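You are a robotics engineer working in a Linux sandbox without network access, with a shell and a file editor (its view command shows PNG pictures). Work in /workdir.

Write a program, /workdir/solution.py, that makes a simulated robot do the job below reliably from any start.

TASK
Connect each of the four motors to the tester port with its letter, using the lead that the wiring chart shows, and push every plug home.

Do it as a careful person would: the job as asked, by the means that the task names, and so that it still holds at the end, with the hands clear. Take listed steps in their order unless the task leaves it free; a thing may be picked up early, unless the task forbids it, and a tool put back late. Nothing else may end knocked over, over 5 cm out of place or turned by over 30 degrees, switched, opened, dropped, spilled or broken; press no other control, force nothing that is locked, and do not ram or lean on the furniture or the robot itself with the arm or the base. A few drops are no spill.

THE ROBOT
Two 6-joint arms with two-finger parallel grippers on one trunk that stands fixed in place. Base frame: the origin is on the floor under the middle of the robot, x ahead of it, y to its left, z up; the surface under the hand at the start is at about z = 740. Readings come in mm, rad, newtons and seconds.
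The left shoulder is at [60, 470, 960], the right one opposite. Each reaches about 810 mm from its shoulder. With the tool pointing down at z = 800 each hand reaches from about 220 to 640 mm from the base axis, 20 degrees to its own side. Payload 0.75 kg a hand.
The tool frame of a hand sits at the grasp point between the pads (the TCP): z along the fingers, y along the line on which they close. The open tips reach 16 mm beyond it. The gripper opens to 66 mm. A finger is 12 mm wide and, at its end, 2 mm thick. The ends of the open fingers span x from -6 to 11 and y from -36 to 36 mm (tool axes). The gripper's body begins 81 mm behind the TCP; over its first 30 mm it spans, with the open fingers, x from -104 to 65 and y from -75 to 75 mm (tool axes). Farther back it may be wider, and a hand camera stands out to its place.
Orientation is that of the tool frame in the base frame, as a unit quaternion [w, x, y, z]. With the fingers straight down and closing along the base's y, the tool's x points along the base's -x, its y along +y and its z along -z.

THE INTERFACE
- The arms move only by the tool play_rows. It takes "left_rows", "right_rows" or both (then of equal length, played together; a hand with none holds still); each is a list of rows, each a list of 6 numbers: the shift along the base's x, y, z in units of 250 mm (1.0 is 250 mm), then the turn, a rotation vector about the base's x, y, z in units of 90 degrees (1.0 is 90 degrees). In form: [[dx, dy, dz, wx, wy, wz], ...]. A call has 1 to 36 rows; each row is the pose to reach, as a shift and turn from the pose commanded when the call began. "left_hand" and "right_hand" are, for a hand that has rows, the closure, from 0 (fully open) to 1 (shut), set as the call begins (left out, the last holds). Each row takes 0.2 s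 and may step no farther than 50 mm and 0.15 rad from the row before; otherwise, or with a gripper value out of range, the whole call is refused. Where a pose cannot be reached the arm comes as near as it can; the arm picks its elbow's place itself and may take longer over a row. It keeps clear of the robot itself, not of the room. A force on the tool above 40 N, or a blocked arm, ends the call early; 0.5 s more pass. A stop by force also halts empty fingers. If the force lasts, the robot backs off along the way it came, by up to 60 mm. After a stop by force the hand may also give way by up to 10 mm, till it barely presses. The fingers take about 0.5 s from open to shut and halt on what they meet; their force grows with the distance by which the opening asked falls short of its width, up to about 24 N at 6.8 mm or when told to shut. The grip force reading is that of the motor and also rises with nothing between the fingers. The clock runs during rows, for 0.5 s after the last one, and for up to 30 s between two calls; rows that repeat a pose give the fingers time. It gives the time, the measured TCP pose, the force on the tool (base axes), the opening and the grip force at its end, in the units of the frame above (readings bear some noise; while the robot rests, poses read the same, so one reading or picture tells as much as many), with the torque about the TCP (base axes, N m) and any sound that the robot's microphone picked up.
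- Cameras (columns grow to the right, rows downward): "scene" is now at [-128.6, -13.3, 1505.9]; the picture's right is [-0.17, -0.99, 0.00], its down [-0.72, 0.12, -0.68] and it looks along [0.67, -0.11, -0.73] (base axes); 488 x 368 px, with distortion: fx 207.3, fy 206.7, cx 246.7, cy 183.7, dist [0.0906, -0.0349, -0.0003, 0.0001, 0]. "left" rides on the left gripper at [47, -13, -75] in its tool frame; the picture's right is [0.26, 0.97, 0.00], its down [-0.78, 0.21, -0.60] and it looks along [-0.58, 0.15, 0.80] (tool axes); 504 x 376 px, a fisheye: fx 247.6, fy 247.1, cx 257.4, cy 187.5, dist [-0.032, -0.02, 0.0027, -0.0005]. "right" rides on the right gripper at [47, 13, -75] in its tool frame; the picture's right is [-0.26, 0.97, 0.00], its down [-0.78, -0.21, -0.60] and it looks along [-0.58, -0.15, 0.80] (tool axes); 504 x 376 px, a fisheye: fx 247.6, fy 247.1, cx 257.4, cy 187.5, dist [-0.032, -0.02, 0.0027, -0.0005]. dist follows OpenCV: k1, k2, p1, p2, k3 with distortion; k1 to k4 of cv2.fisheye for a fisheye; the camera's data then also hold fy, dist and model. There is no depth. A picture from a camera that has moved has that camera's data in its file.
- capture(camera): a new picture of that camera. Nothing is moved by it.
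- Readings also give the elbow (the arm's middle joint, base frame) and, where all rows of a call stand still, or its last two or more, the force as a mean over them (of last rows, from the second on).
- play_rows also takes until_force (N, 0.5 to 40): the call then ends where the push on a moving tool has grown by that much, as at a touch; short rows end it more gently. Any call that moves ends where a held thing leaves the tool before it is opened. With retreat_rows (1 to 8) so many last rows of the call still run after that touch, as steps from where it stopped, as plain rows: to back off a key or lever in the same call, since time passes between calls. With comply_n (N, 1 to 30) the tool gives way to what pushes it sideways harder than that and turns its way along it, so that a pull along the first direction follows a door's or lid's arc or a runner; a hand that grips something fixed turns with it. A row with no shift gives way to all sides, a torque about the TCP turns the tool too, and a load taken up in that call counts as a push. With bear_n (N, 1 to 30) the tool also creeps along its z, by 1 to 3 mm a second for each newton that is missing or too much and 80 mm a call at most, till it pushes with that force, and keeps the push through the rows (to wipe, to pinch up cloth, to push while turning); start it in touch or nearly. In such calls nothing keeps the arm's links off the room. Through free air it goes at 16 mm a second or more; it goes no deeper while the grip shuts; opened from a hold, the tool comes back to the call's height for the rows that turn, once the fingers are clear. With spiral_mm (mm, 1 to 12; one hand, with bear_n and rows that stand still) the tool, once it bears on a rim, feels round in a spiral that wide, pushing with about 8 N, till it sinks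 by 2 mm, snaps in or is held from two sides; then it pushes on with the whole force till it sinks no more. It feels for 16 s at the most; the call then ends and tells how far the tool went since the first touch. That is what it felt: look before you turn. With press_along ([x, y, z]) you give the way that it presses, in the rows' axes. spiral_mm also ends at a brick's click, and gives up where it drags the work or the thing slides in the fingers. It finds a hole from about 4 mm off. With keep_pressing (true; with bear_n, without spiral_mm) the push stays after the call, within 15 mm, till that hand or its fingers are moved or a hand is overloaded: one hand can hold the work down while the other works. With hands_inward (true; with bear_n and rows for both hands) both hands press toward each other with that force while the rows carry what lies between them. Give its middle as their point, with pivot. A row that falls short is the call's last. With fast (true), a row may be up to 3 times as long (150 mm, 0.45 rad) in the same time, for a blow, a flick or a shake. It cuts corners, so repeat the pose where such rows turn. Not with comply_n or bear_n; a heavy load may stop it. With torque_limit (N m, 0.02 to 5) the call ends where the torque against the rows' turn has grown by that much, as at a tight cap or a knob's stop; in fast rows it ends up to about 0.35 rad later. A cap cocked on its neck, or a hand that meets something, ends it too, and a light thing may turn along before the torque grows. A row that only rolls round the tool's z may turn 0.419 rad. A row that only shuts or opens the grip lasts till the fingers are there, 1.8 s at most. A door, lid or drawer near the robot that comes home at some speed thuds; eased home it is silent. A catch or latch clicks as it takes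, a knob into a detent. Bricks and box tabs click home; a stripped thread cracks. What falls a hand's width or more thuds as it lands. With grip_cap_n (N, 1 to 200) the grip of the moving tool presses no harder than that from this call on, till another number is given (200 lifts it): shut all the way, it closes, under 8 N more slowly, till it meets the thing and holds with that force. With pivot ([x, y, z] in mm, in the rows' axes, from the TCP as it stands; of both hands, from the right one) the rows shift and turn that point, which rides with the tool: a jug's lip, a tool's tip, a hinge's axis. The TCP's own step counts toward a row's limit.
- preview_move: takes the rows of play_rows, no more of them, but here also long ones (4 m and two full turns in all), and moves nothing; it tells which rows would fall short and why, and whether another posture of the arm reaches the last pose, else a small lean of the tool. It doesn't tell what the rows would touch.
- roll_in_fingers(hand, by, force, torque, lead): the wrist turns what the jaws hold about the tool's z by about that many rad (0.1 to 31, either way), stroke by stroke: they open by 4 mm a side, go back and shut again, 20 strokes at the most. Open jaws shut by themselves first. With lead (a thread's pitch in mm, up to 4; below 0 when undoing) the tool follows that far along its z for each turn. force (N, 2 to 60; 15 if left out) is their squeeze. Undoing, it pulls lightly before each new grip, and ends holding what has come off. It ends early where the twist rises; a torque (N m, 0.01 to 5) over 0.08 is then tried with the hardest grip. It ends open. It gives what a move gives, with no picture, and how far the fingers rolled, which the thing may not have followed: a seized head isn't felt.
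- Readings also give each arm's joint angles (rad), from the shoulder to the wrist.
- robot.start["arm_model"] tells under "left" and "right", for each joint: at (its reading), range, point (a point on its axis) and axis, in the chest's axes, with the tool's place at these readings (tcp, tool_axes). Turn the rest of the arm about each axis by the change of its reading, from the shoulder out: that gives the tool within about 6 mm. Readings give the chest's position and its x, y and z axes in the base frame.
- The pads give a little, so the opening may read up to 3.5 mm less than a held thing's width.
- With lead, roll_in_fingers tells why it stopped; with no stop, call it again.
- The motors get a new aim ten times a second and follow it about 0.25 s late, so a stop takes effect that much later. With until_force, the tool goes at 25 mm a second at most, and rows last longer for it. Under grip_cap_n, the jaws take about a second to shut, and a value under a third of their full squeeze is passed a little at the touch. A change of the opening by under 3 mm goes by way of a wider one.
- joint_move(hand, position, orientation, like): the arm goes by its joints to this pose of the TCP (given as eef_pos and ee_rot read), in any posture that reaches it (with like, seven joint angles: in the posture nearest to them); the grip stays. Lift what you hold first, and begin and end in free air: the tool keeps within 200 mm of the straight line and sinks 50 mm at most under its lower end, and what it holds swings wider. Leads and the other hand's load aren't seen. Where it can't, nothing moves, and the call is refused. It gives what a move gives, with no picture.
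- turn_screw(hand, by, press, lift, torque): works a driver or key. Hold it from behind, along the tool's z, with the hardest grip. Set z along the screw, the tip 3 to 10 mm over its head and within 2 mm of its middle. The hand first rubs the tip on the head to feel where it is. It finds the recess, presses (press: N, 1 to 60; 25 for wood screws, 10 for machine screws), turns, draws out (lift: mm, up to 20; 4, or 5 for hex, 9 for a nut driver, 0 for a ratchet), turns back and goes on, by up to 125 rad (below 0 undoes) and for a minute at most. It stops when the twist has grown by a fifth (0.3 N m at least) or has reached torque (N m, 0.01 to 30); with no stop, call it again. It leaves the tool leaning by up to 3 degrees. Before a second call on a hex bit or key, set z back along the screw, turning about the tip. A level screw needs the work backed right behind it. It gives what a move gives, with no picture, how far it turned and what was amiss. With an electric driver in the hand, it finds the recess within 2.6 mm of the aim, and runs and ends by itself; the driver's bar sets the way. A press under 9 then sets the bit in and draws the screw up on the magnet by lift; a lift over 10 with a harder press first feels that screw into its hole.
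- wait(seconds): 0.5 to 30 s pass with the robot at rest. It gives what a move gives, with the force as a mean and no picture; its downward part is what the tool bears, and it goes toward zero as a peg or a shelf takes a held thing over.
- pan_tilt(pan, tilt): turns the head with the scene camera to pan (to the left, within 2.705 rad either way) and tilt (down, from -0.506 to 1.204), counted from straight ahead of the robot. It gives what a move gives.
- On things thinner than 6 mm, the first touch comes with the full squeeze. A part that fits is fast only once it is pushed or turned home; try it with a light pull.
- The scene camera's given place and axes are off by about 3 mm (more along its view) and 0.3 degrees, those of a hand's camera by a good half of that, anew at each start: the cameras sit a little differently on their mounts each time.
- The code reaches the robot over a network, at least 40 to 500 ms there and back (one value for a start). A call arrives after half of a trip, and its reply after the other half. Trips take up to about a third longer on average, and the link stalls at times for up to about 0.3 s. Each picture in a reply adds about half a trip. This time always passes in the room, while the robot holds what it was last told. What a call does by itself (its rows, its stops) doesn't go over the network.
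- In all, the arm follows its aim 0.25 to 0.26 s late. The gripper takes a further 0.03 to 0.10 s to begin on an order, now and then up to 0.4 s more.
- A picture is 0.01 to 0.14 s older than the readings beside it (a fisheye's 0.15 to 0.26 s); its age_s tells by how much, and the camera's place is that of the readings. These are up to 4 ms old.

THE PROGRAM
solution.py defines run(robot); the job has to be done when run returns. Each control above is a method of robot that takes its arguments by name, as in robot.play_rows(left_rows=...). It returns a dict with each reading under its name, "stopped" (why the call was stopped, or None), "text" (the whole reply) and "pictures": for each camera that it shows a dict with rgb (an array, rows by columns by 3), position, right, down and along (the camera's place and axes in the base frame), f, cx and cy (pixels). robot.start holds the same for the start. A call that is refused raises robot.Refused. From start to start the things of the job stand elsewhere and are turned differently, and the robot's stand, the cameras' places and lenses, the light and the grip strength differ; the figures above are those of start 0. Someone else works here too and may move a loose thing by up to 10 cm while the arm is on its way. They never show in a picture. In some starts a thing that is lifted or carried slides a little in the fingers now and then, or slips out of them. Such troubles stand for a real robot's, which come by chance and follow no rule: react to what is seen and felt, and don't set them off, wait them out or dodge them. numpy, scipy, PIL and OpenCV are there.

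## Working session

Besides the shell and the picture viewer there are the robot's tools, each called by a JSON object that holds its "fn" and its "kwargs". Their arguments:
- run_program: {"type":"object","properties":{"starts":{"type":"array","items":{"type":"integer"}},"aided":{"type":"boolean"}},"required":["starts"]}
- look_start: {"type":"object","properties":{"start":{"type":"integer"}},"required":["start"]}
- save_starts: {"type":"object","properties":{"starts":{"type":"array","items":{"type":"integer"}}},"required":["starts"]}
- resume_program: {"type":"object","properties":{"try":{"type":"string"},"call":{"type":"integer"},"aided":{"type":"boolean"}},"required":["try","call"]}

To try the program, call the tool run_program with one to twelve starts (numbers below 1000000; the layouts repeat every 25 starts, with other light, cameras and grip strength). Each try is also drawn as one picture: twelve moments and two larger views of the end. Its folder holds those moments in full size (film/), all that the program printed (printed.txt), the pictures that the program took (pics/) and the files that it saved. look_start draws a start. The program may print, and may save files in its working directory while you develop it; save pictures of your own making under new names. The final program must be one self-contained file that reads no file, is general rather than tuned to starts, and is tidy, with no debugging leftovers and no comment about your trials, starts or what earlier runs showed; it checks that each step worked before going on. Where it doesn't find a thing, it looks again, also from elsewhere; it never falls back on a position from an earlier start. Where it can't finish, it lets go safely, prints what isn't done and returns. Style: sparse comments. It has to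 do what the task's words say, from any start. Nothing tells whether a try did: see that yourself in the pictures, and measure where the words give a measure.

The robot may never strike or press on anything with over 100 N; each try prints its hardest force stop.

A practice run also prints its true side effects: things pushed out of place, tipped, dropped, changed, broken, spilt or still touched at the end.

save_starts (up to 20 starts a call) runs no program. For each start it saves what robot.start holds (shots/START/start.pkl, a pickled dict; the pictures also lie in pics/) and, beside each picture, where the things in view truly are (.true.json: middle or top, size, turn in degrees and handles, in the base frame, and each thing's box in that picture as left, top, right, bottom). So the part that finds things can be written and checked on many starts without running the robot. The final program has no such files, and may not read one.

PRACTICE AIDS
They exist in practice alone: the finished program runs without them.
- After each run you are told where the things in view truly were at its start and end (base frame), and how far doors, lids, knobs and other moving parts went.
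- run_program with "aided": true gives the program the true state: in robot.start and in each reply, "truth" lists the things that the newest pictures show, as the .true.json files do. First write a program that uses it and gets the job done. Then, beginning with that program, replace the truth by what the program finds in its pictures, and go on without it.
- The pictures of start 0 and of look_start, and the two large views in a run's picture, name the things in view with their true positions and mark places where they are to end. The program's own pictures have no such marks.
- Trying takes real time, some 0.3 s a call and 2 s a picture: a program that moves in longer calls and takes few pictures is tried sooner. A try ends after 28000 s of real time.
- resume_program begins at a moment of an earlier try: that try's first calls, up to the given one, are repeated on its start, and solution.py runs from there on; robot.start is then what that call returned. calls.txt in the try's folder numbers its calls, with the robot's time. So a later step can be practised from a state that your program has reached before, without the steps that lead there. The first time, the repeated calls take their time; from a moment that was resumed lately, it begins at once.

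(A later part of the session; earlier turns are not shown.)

View /workdir/v/all0a.png

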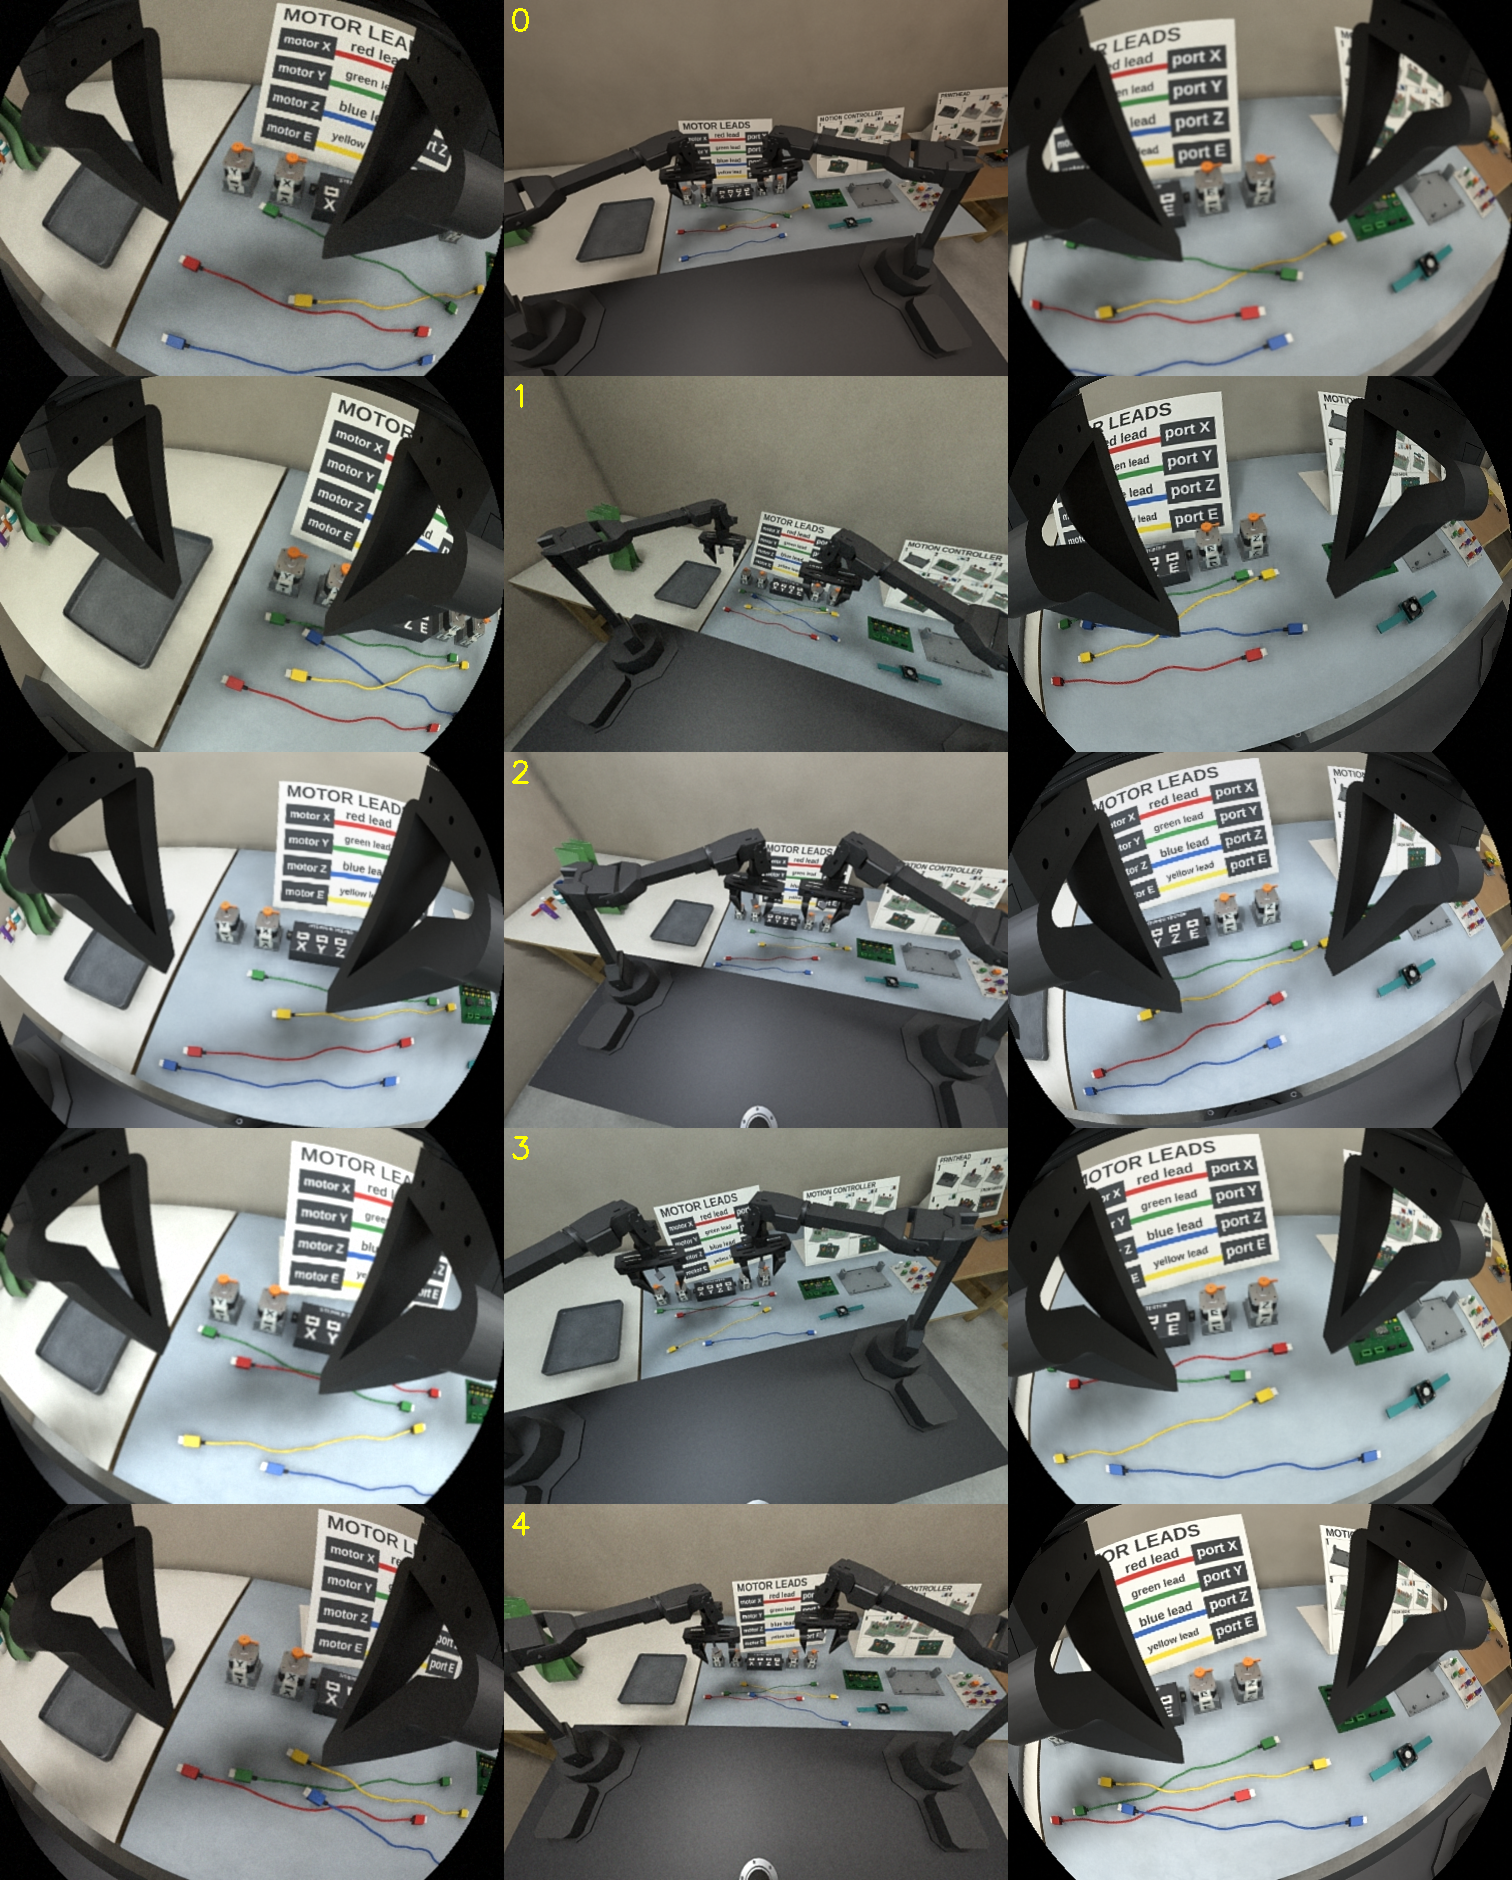

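View /workdir/v/all0b.png

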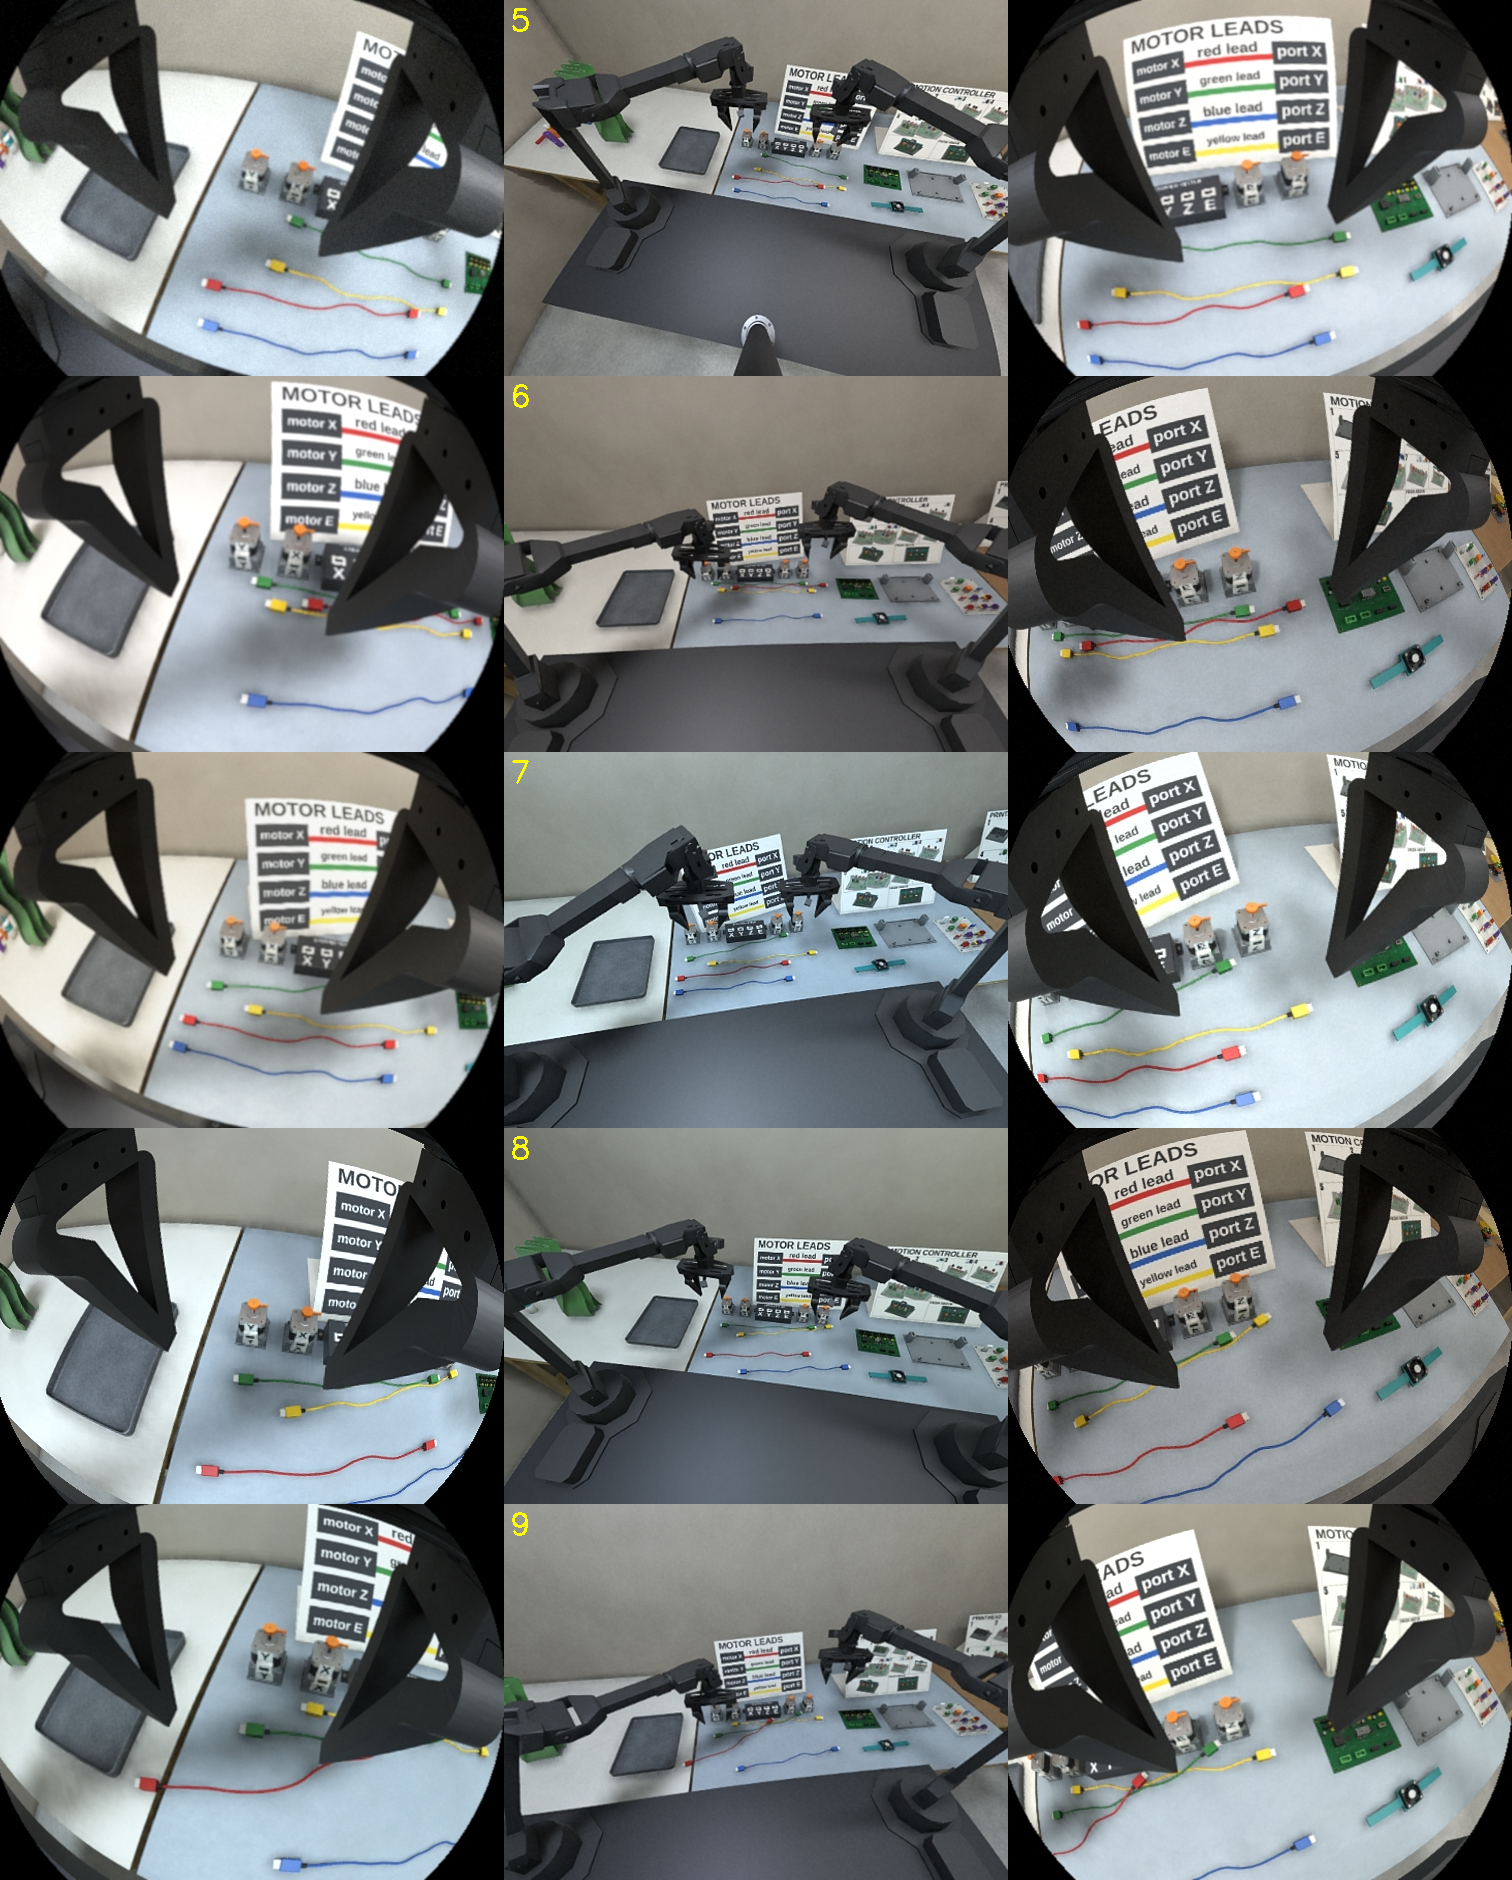

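View /workdir/v/all1a.png

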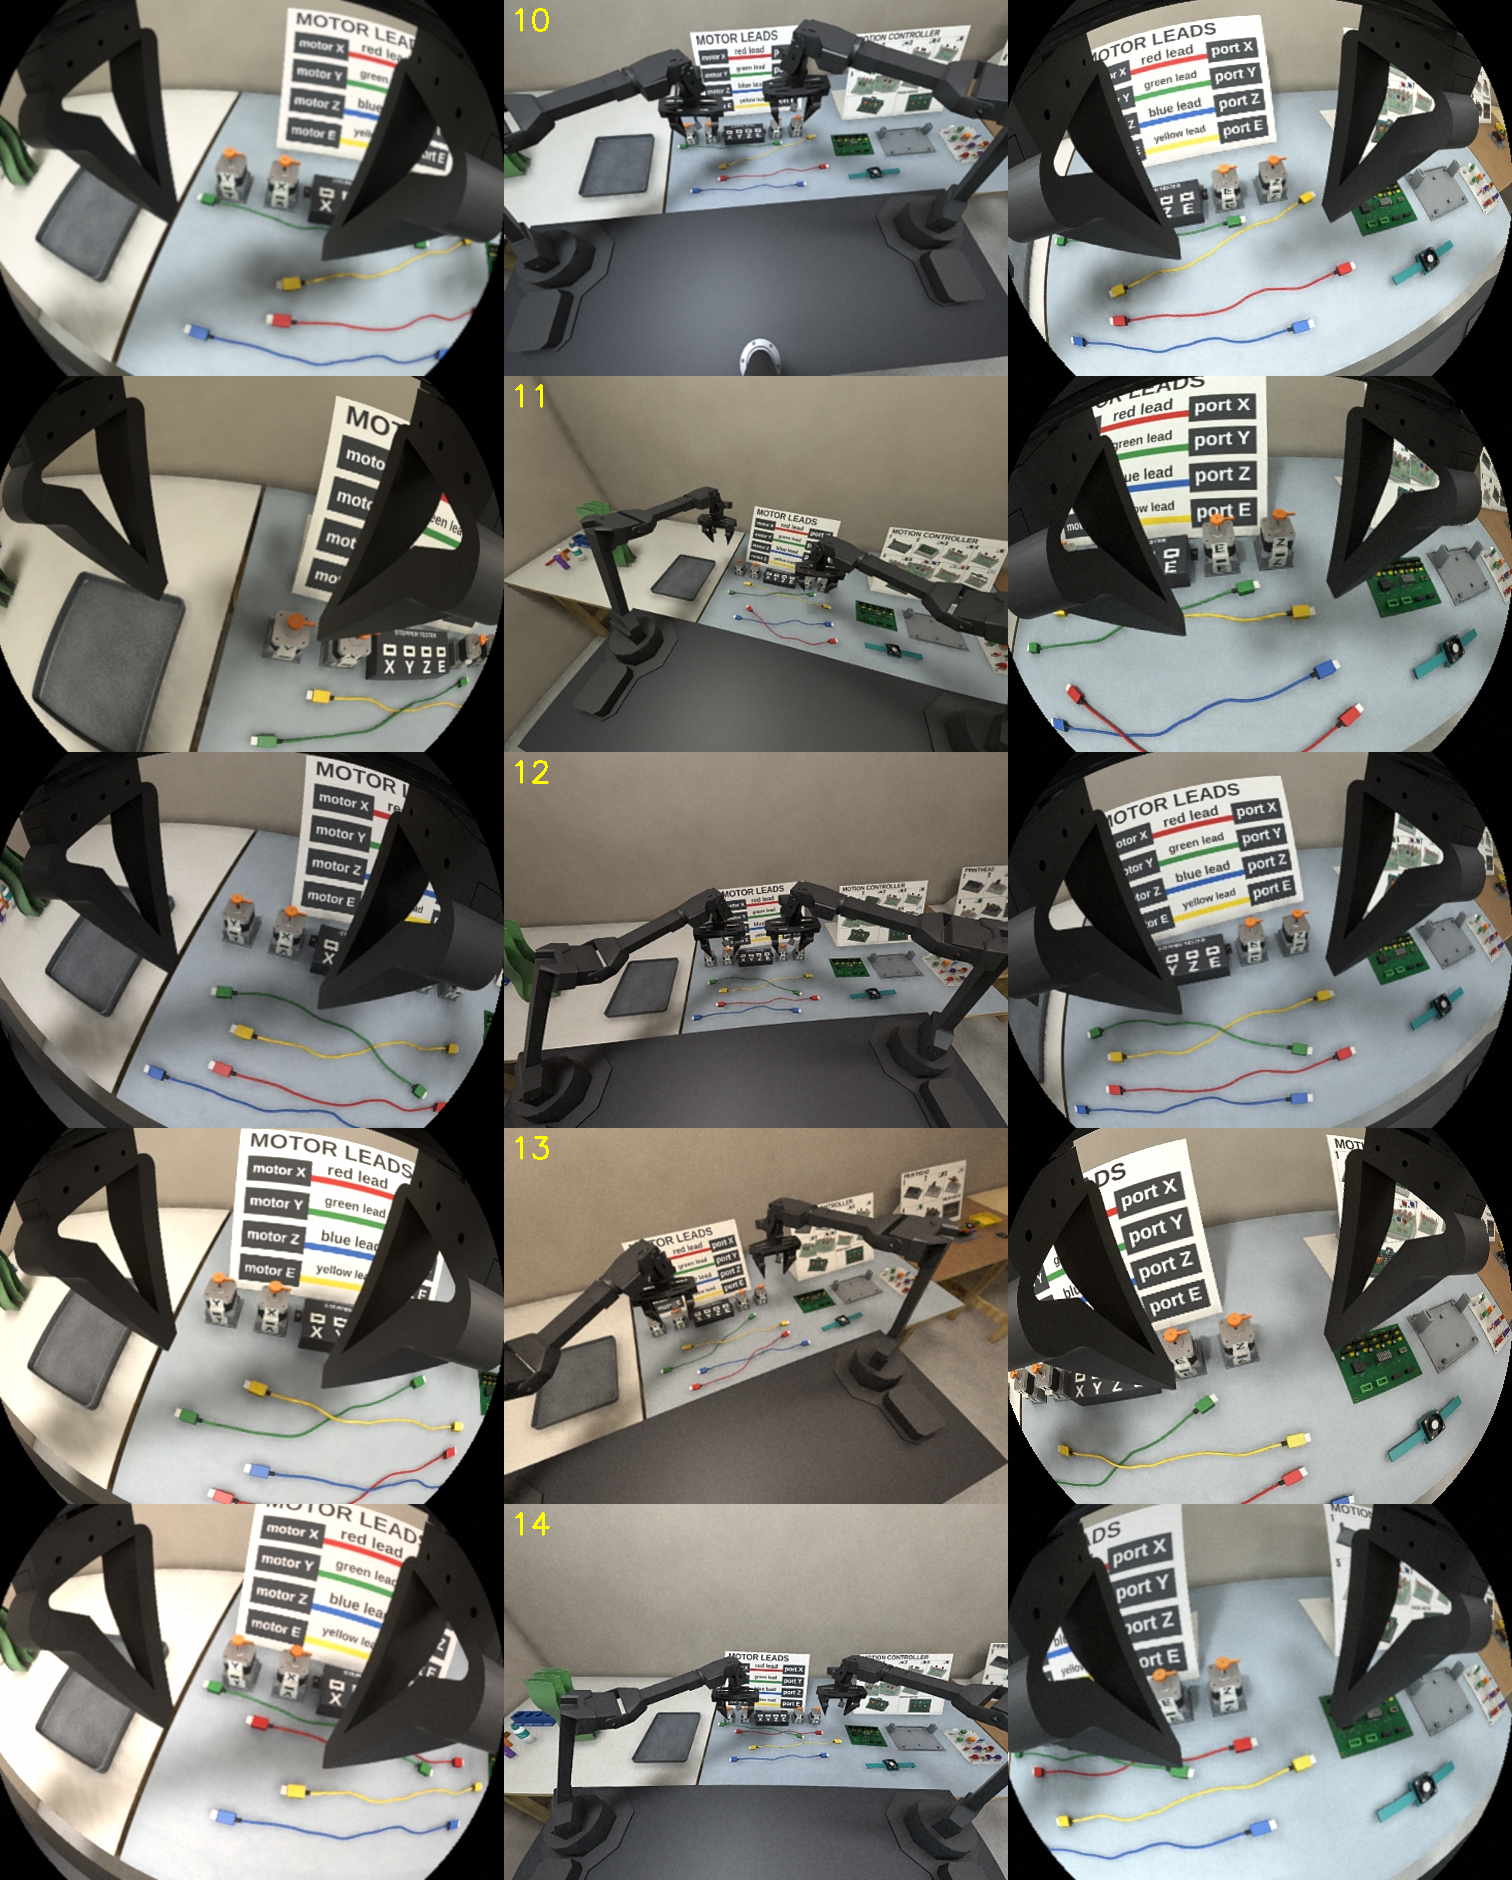

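```bash
cd /workdir; mkdir -p dev; cat > dev/base.py <<'EOF'
import numpy as np, pickle, time
from scipy.spatial.transform import Rotation as Rot

DOWN = np.diag([-1.0, 1.0, -1.0])

def quat(q):
    return Rot.from_quat([q[1], q[2], q[3], q[0]]).as_matrix()

def rv(v):
    return Rot.from_rotvec(v).as_matrix()

def logr(R):
    return Rot.from_matrix(R).as_rotvec()

def tool(yaw=0, pitch=0):
    """pitch>0: the fingers point ahead"""
    return rv([0, 0, np.radians(yaw)]) @ rv([0, -np.radians(pitch), 0]) @ DOWN

class Arm:
    def __init__(s, robot, side):
        s.robot, s.side = robot, side
        s.take(robot.start)
        s.cp, s.cR = s.p.copy(), s.R.copy()
    def take(s, r):
        s.r = r
        s.p = np.array(r[s.side + '_eef_pos'], float)
        s.R = quat(r[s.side + '_ee_rot'])
        s.F = np.array(r[s.side + '_contact_force'], float)
    def go(s, p, R=None, step=40, hold=1, **kw):
        R = s.cR if R is None else R
        d = np.array(p, float) - s.cp
        w = logr(R @ s.cR.T)
        n = int(max(1, np.ceil(np.linalg.norm(d) / step), np.ceil(np.linalg.norm(w) / 0.14)))
        rows = [list(np.r_[d / 250, w / (np.pi / 2)] * (i + 1) / n) for i in range(n)]
        rows += [rows[-1]] * hold
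        if 'hand' in kw:
            kw[s.side + '_hand'] = kw.pop('hand')
        r = s.robot.play_rows(**{s.side + '_rows': [[float(x) for x in q] for q in rows]}, **kw)
        s.take(r)
        s.cp, s.cR = np.array(p, float), R
        if r['stopped']:
            print('STOP', r['stopped'])
        return r
EOF
cat dev/base.py > solution.py; cat >> solution.py <<'EOF'

def run(robot):
    L = Arm(robot, 'left'); Rr = Arm(robot, 'right')
    log = []
    r = Rr.go([320, -330, 1000], tool())
    print(r['text']); print(r.keys(), r['pictures'].keys())
    for p, yaw, pitch in [([420,100,900],0,0),([480,100,860],0,20),([480,130,800],0,30),([480,130,780],0,50),([500,190,790],0,30),([510,0,840],0,20),([530,0,830],0,0),([490,-20,800],0,50),([376,224,800],0,0),([376,224,780],90,0),([376,224,780],90,30),([376,260,780],-90,30)]:
        r = L.go(p, tool(yaw, pitch))
        print(p, yaw, pitch, L.p, np.degrees(logr(L.R @ L.cR.T)).round(1), L.F, r['pictures'].keys(), r['time_s'])
        if 'left' not in r['pictures']:
            r = robot.capture(camera='left')
            print(r['text'])
        log.append(r)
    r = robot.capture(camera='scene'); print(r['text']); log.append(r)
    pickle.dump(log, open('log.pkl', 'wb'))
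EOF
```

```text
(no output)
```

{"fn": "run_program", "kwargs": {"starts": [0], "aided": true}}

```text
start 0: the program ran to its end; ended at 26 s after 26 calls; force stops 2, the hardest at 47 N; side effects: tw tray was pushed out of place; picture: runs/003_start0/film.png
truly, at the start (base frame, mm): blue motor lead middle [275.0, 10.0, 743.0]; blue motor plug middle [258.0, 201.0, 746.0], turned 5.0 degrees; blue motor plug middle [292.0, -182.0, 746.0], turned -175.0 degrees; red motor lead middle [359.0, 33.0, 743.0]; red motor plug middle [376.0, 224.0, 746.0], turned -5.0 degrees; red motor plug middle [342.0, -158.0, 746.0], turned 175.0 degrees; yellow motor lead middle [394.0, -132.0, 743.0]; yellow motor plug middle [368.0, 58.0, 746.0], turned 8.0 degrees; yellow motor plug middle [420.0, -322.0, 746.0], turned -172.0 degrees; green motor lead middle [447.0, -46.0, 744.0]; green motor plug middle [499.0, 138.0, 746.0], turned -14.0 degrees; green motor plug middle [382.0, -226.0, 746.0], turned 156.0 degrees; control board middle [455.0, -435.0, 750.0], turned -93.0 degrees; fan bridge middle [305.0, -470.0, 750.0], turned -87.0 degrees; wiring chart middle [720.0, -5.0, 873.0], turned -96.0 degrees; towel tray middle [440.0, 455.0, 752.0], turned -90.0 degrees
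truly, at the end (base frame, mm): blue motor lead middle [275.0, 10.0, 743.0]; blue motor plug middle [258.0, 201.0, 746.0], turned 5.0 degrees; blue motor plug middle [292.0, -182.0, 746.0], turned -175.0 degrees; red motor lead middle [359.0, 33.0, 743.0]; red motor plug middle [376.0, 224.0, 746.0], turned -5.0 degrees; red motor plug middle [342.0, -158.0, 746.0], turned 175.0 degrees; yellow motor lead middle [394.0, -132.0, 743.0]; yellow motor plug middle [368.0, 58.0, 746.0], turned 8.0 degrees; yellow motor plug middle [420.0, -322.0, 746.0], turned -172.0 degrees; green motor lead middle [447.0, -46.0, 744.0]; green motor plug middle [499.0, 138.0, 746.0], turned -14.0 degrees; green motor plug middle [382.0, -226.0, 746.0], turned 156.0 degrees; towel tray middle [456.0, 530.0, 752.0], turned -101.0 degrees; fan bridge middle [305.0, -470.0, 750.0], turned -87.0 degrees; control board middle [455.0, -435.0, 750.0], turned -93.0 degrees
55.1, 346.0, 1222.9]
right_eef_pos: [318.8, -330.5, 1002.2]
right_ee_rot: [-0.004, -0.001, 1.0, 0.0]
right_contact_force: [4.7, 2.3, 1.8]
right_moment: [-0.12, 0.12, 0.02]
right_opening: 65.9
right_grasp_force: 0.0
right_joint angles: [0.492, -0.188, 0.0, 1.974, 0.003, 1.363, 0.489]
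right_elbow: [61.9, -468.9, 1266.0]
right joints allow a turn about the tool's z of: [2.443, -3.491]
chest position: [0.1, -0.0, 960.1]
chest axes: [[1.0, 0.0, 0.0], [0.0, 1.0, 0.0], [0.0, 0.0, 1.0]]
head pan, tilt: [-0.168, 0.824]
dict_keys(['stopped', 'text', 'time_s', 'left_eef_pos', 'left_ee_rot', 'left_contact_force', 'left_moment', 'left_opening', 'left_grasp_force', 'left_joint angles', 'left_elbow', 'right_eef_pos', 'right_ee_rot', 'right_contact_force', 'right_moment', 'right_opening', 'right_grasp_force', 'right_joint angles', 'right_elbow', "right joints allow a turn about the tool's z of", 'chest position', 'chest axes', 'head pan, tilt', 'truth', 'pictures']) dict_keys([])
[420, 100, 900] 0 0 [418.  102.8 901.5] [0.2 0.3 0.3] [-5.6  6.   0. ] dict_keys([]) 3.4
taken
[480, 100, 860] 0 20 [479.6  99.7 864.1] [-0.6  0.1  0.1] [ 2.1 -1.3  1.7] dict_keys([]) 4.9
taken
[480, 130, 800] 0 30 [481.2 130.3 802.5] [-0.4 -0.1 -0.1] [ 1.5 -1.2  2. ] dict_keys([]) 6.2
taken
[480, 130, 780] 0 50 [480.2 129.5 784. ] [-0.6  0.1 -0.5] [ 0.4 -1.1  2.9] dict_keys([]) 7.7
taken
[500, 190, 790] 0 30 [491.1 196.7 776.4] [ 0.9  1.4 -0.3] [-0.3 -0.1 -3.5] dict_keys([]) 9.2
taken
STOP stopped in row 4 (left hand): the force on the tool passed its limit at 44 N (the readings are from after the stop); the commanded pose is now the measured one
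[510, 0, 840] 0 20 [503.7 162.5 802. ] [ 4.3 -4.4 -0.2] [-6.2  2.8  9.6] dict_keys([]) 10.5
taken
STOP stopped in row 4 (left hand): the force on the tool passed its limit at 47 N (the readings are from after the stop); the commanded pose is now the measured one
[530, 0, 830] 0 0 [510.  158.5 804.9] [ 4.8 -6.7 -4.8] [ 1.2 -1.2  6.2] dict_keys([]) 12.1
taken
[490, -20, 800] 0 50 [493.5 161.2 786.5] [ 5.3 -8.3  4.9] [3.  6.  6.8] dict_keys([]) 14.4
taken
[376, 224, 800] 0 0 [359.4 377.7 778.6] [ 4.  -7.8 -4.6] [ 3.9 -1.4 -4.4] dict_keys([]) 16.7
taken
[376, 224, 780] 90 0 [355.6 380.1 763.4] [ 8.6  4.7 -5. ] [-4.7  2.4  0.3] dict_keys([]) 20.0
taken
[376, 224, 780] 90 30 [356.5 381.2 763.5] [ 8.3  6.1 -1.9] [-3.5  2.2  1.9] dict_keys([]) 21.7
taken
[376, 260, 780] -90 30 [357.7 397.9 759.9] [-2.5 -9.6 70.4] [ 3.7 -1.4 -5.3] dict_keys([]) 25.4
taken
taken
```

```bash
cd /workdir; ls runs/003_start0 runs/003_start0/pics runs/003_start0/film; cat runs/003_start0/calls.txt | head -8; cat > dev/mont.py <<'EOF'
import sys, cv2, numpy as np
def mont(files, out, cols=3, sc=1.0, flip=True, labels=None):
    ims=[]
    for i,f in enumerate(files):
        im = cv2.imread(f) if isinstance(f,str) else np.ascontiguousarray(f[...,::-1])
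        if flip and (not isinstance(f,str) or 'scene' not in f): im=np.ascontiguousarray(im[::-1,::-1])
        if ims or sc!=1:
            sz = (ims[0].shape[1],ims[0].shape[0]) if ims else (int(im.shape[1]*sc),int(im.shape[0]*sc))
            im=cv2.resize(im,sz,interpolation=cv2.INTER_CUBIC)
        lab = labels[i] if labels else (f.split('/')[-1][:-4] if isinstance(f,str) else str(i))
        cv2.putText(im,lab,(4,16),0,0.5,(0,255,255),1)
        ims.append(im)
    while len(ims)%cols: ims.append(np.zeros_like(ims[0]))
    cv2.imwrite(out,np.vstack([np.hstack(ims[i:i+cols]) for i in range(0,len(ims),cols)]))
if __name__=='__main__':
    mont(sys.argv[4:],sys.argv[1],int(sys.argv[2]),float(sys.argv[3]))
EOF
python3 dev/mont.py v/m.png 2 2 $(ls runs/003_start0/pics/*left.png | sed -n 2,5p)
```

```text
runs/003_start0:
calls.txt
film
film.png
log.pkl
pics
printed.txt
solution.py

runs/003_start0/film:
00_0s.png
01_6s.png
02_6s.png
03_12s.png
04_12s.png
05_20s.png
06_20s.png
07_25s.png
08_25s.png
09_26s.png
10_26s.png
11_26s.png

runs/003_start0/pics:
000_left.json
000_left.png
000_right.json
000_right.png
000_scene.json
000_scene.png
003_left.json
003_left.png
005_left.json
005_left.png
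008_left.json
008_left.png
010_left.json
010_left.png
012_left.json
012_left.png
014_left.json
014_left.png
017_left.json
017_left.png
019_left.json
019_left.png
021_left.json
021_left.png
024_left.json
024_left.png
026_left.json
026_left.png
029_left.json
029_left.png
030_scene.json
030_scene.png
1 1.8 s play_rows
2 3.4 s play_rows
3 3.4 s capture
4 4.9 s play_rows
5 5.0 s capture
6 6.2 s play_rows
7 6.2 s capture
8 7.7 s play_rows
```

View /workdir/v/m.png

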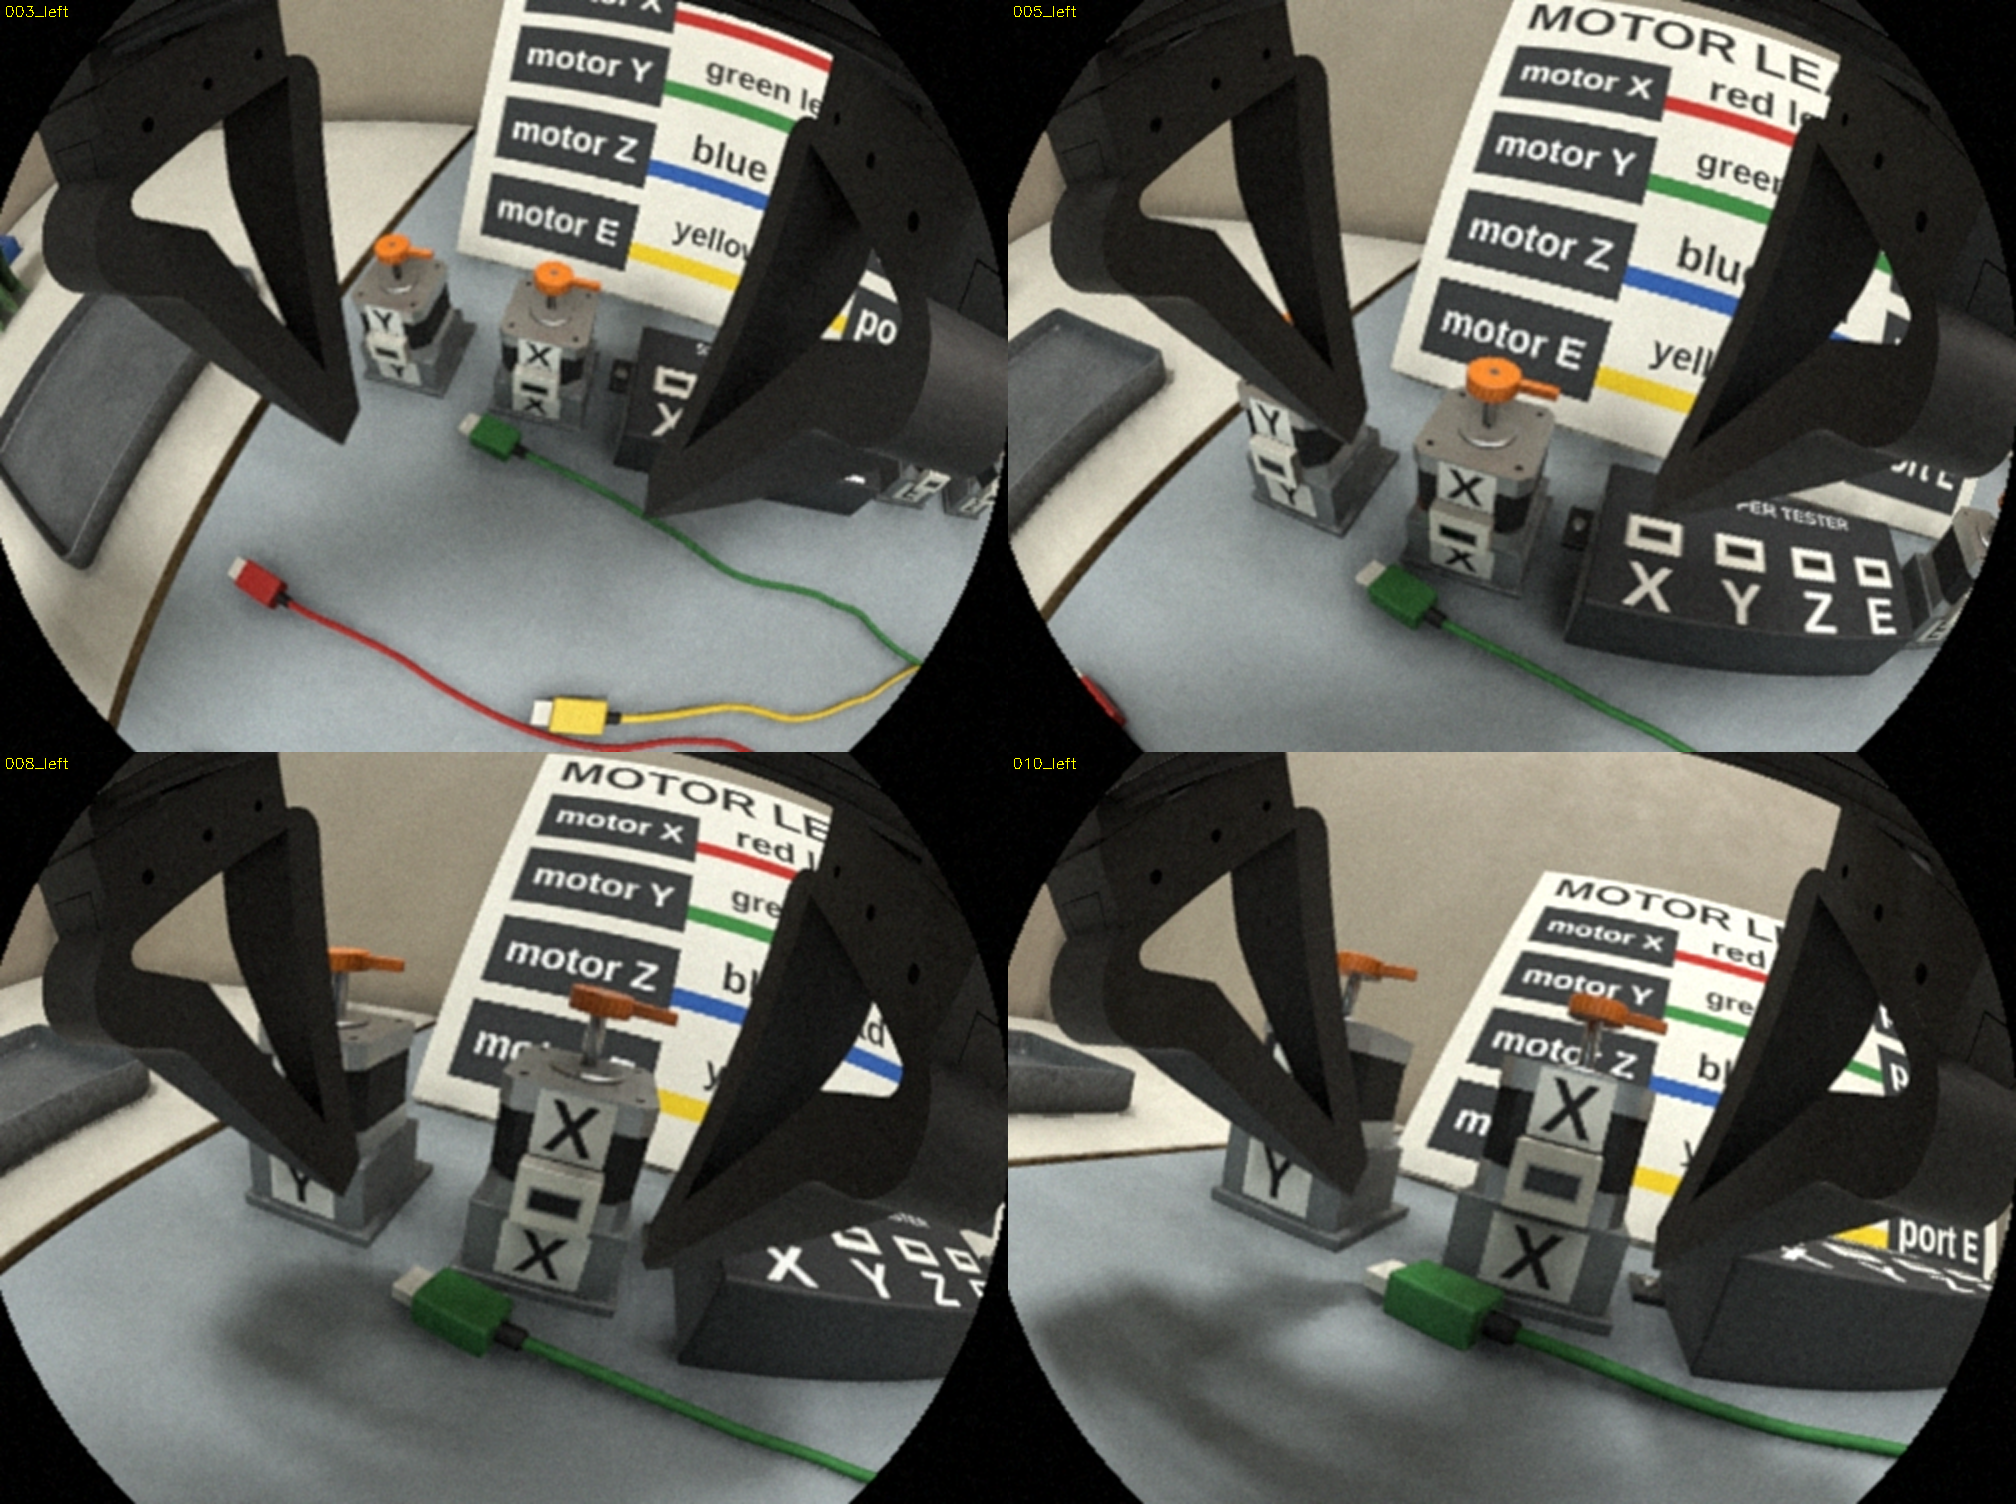

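```bash
cd /workdir; python3 dev/mont.py v/m.png 3 1.3 $(ls runs/003_start0/pics/*left.png | sed -n 6,11p); cat runs/003_start0/printed.txt | head -20; python3 -c "
import pickle
L=pickle.load(open('runs/003_start0/log.pkl','rb'))
print(L[0].keys()); print(L[0]['truth'])" | cut -c1-1500
```

```text
time_s: 1.8
left_eef_pos: [335.0, 111.2, 1004.2]
left_ee_rot: [-0.003, 0.002, 1.0, 0.006]
left_contact_force: [1.9, -1.7, 1.5]
left_moment: [0.1, 0.08, -0.02]
left_opening: 65.9
left_grasp_force: 0.1
left_joint angles: [0.918, 0.339, 0.0, 1.299, 0.0, 1.52, 0.913]
left_elbow: [155.1, 346.0, 1222.9]
right_eef_pos: [318.8, -330.5, 1002.2]
right_ee_rot: [-0.004, -0.001, 1.0, 0.0]
right_contact_force: [4.7, 2.3, 1.8]
right_moment: [-0.12, 0.12, 0.02]
right_opening: 65.9
right_grasp_force: 0.0
right_joint angles: [0.492, -0.188, 0.0, 1.974, 0.003, 1.363, 0.489]
right_elbow: [61.9, -468.9, 1266.0]
right joints allow a turn about the tool's z of: [2.443, -3.491]
chest position: [0.1, -0.0, 960.1]
chest axes: [[1.0, 0.0, 0.0], [0.0, 1.0, 0.0], [0.0, 0.0, 1.0]]
dict_keys(['stopped', 'text', 'taken', 'truth', 'pictures'])
[{'name': 'blue motor lead', 'centre': [275.0, 10.0, 743.0], 'corners': [[260.0, 179.0, 746.0], [290.0, -160.0, 746.0], [290.0, -160.0, 746.0], [260.0, 179.0, 746.0]], 'top_z': 746.0}, {'name': 'blue motor plug', 'centre': [258.0, 201.0, 746.0], 'size': [17.0, 12.0, 32.0], 'yaw': 5.0, 'tilt': 90, 'foot_top_z': [740.0, 752.0]}, {'name': 'blue motor plug', 'centre': [292.0, -182.0, 746.0], 'size': [17.0, 12.0, 32.0], 'yaw': -175.0, 'tilt': 90, 'foot_top_z': [740.0, 752.0]}, {'name': 'red motor lead', 'centre': [359.0, 33.0, 743.0], 'corners': [[344.0, -136.0, 746.0], [344.0, -136.0, 746.0], [374.0, 202.0, 746.0], [374.0, 202.0, 746.0]], 'top_z': 746.0}, {'name': 'red motor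 plug', 'centre': [376.0, 224.0, 746.0], 'size': [17.0, 12.0, 32.0], 'yaw': -5.0, 'tilt': 90, 'foot_top_z': [740.0, 752.0]}, {'name': 'red motor plug', 'centre': [342.0, -158.0, 746.0], 'size': [17.0, 12.0, 32.0], 'yaw': 175.0, 'tilt': 90, 'foot_top_z': [740.0, 752.0]}, {'name': 'yellow motor lead', 'centre': [394.0, -132.0, 743.0], 'corners': [[371.0, 36.0, 746.0], [417.0, -300.0, 746.0], [417.0, -300.0, 746.0], [371.0, 36.0, 746.0]], 'top_z': 746.0}, {'name': 'yellow motor plug', 'centre': [368.0, 58.0, 746.0], 'size': [17.0, 12.0, 32.0], 'yaw': 8.0, 'tilt': 90, 'foot_top_z': [740.0, 752.0]}, {'name': 'yellow motor plug', 'centre': [420.0, -322.0, 746.0], 'size': [17.0, 12.0, 32.0], 'yaw': -172.0, 'tilt': 90, 'foot_top_z': [740.0, 752.0]}, {'name': 'green motor lead', 'centre': [447.0, -46.0, 744.0], 'corner
```

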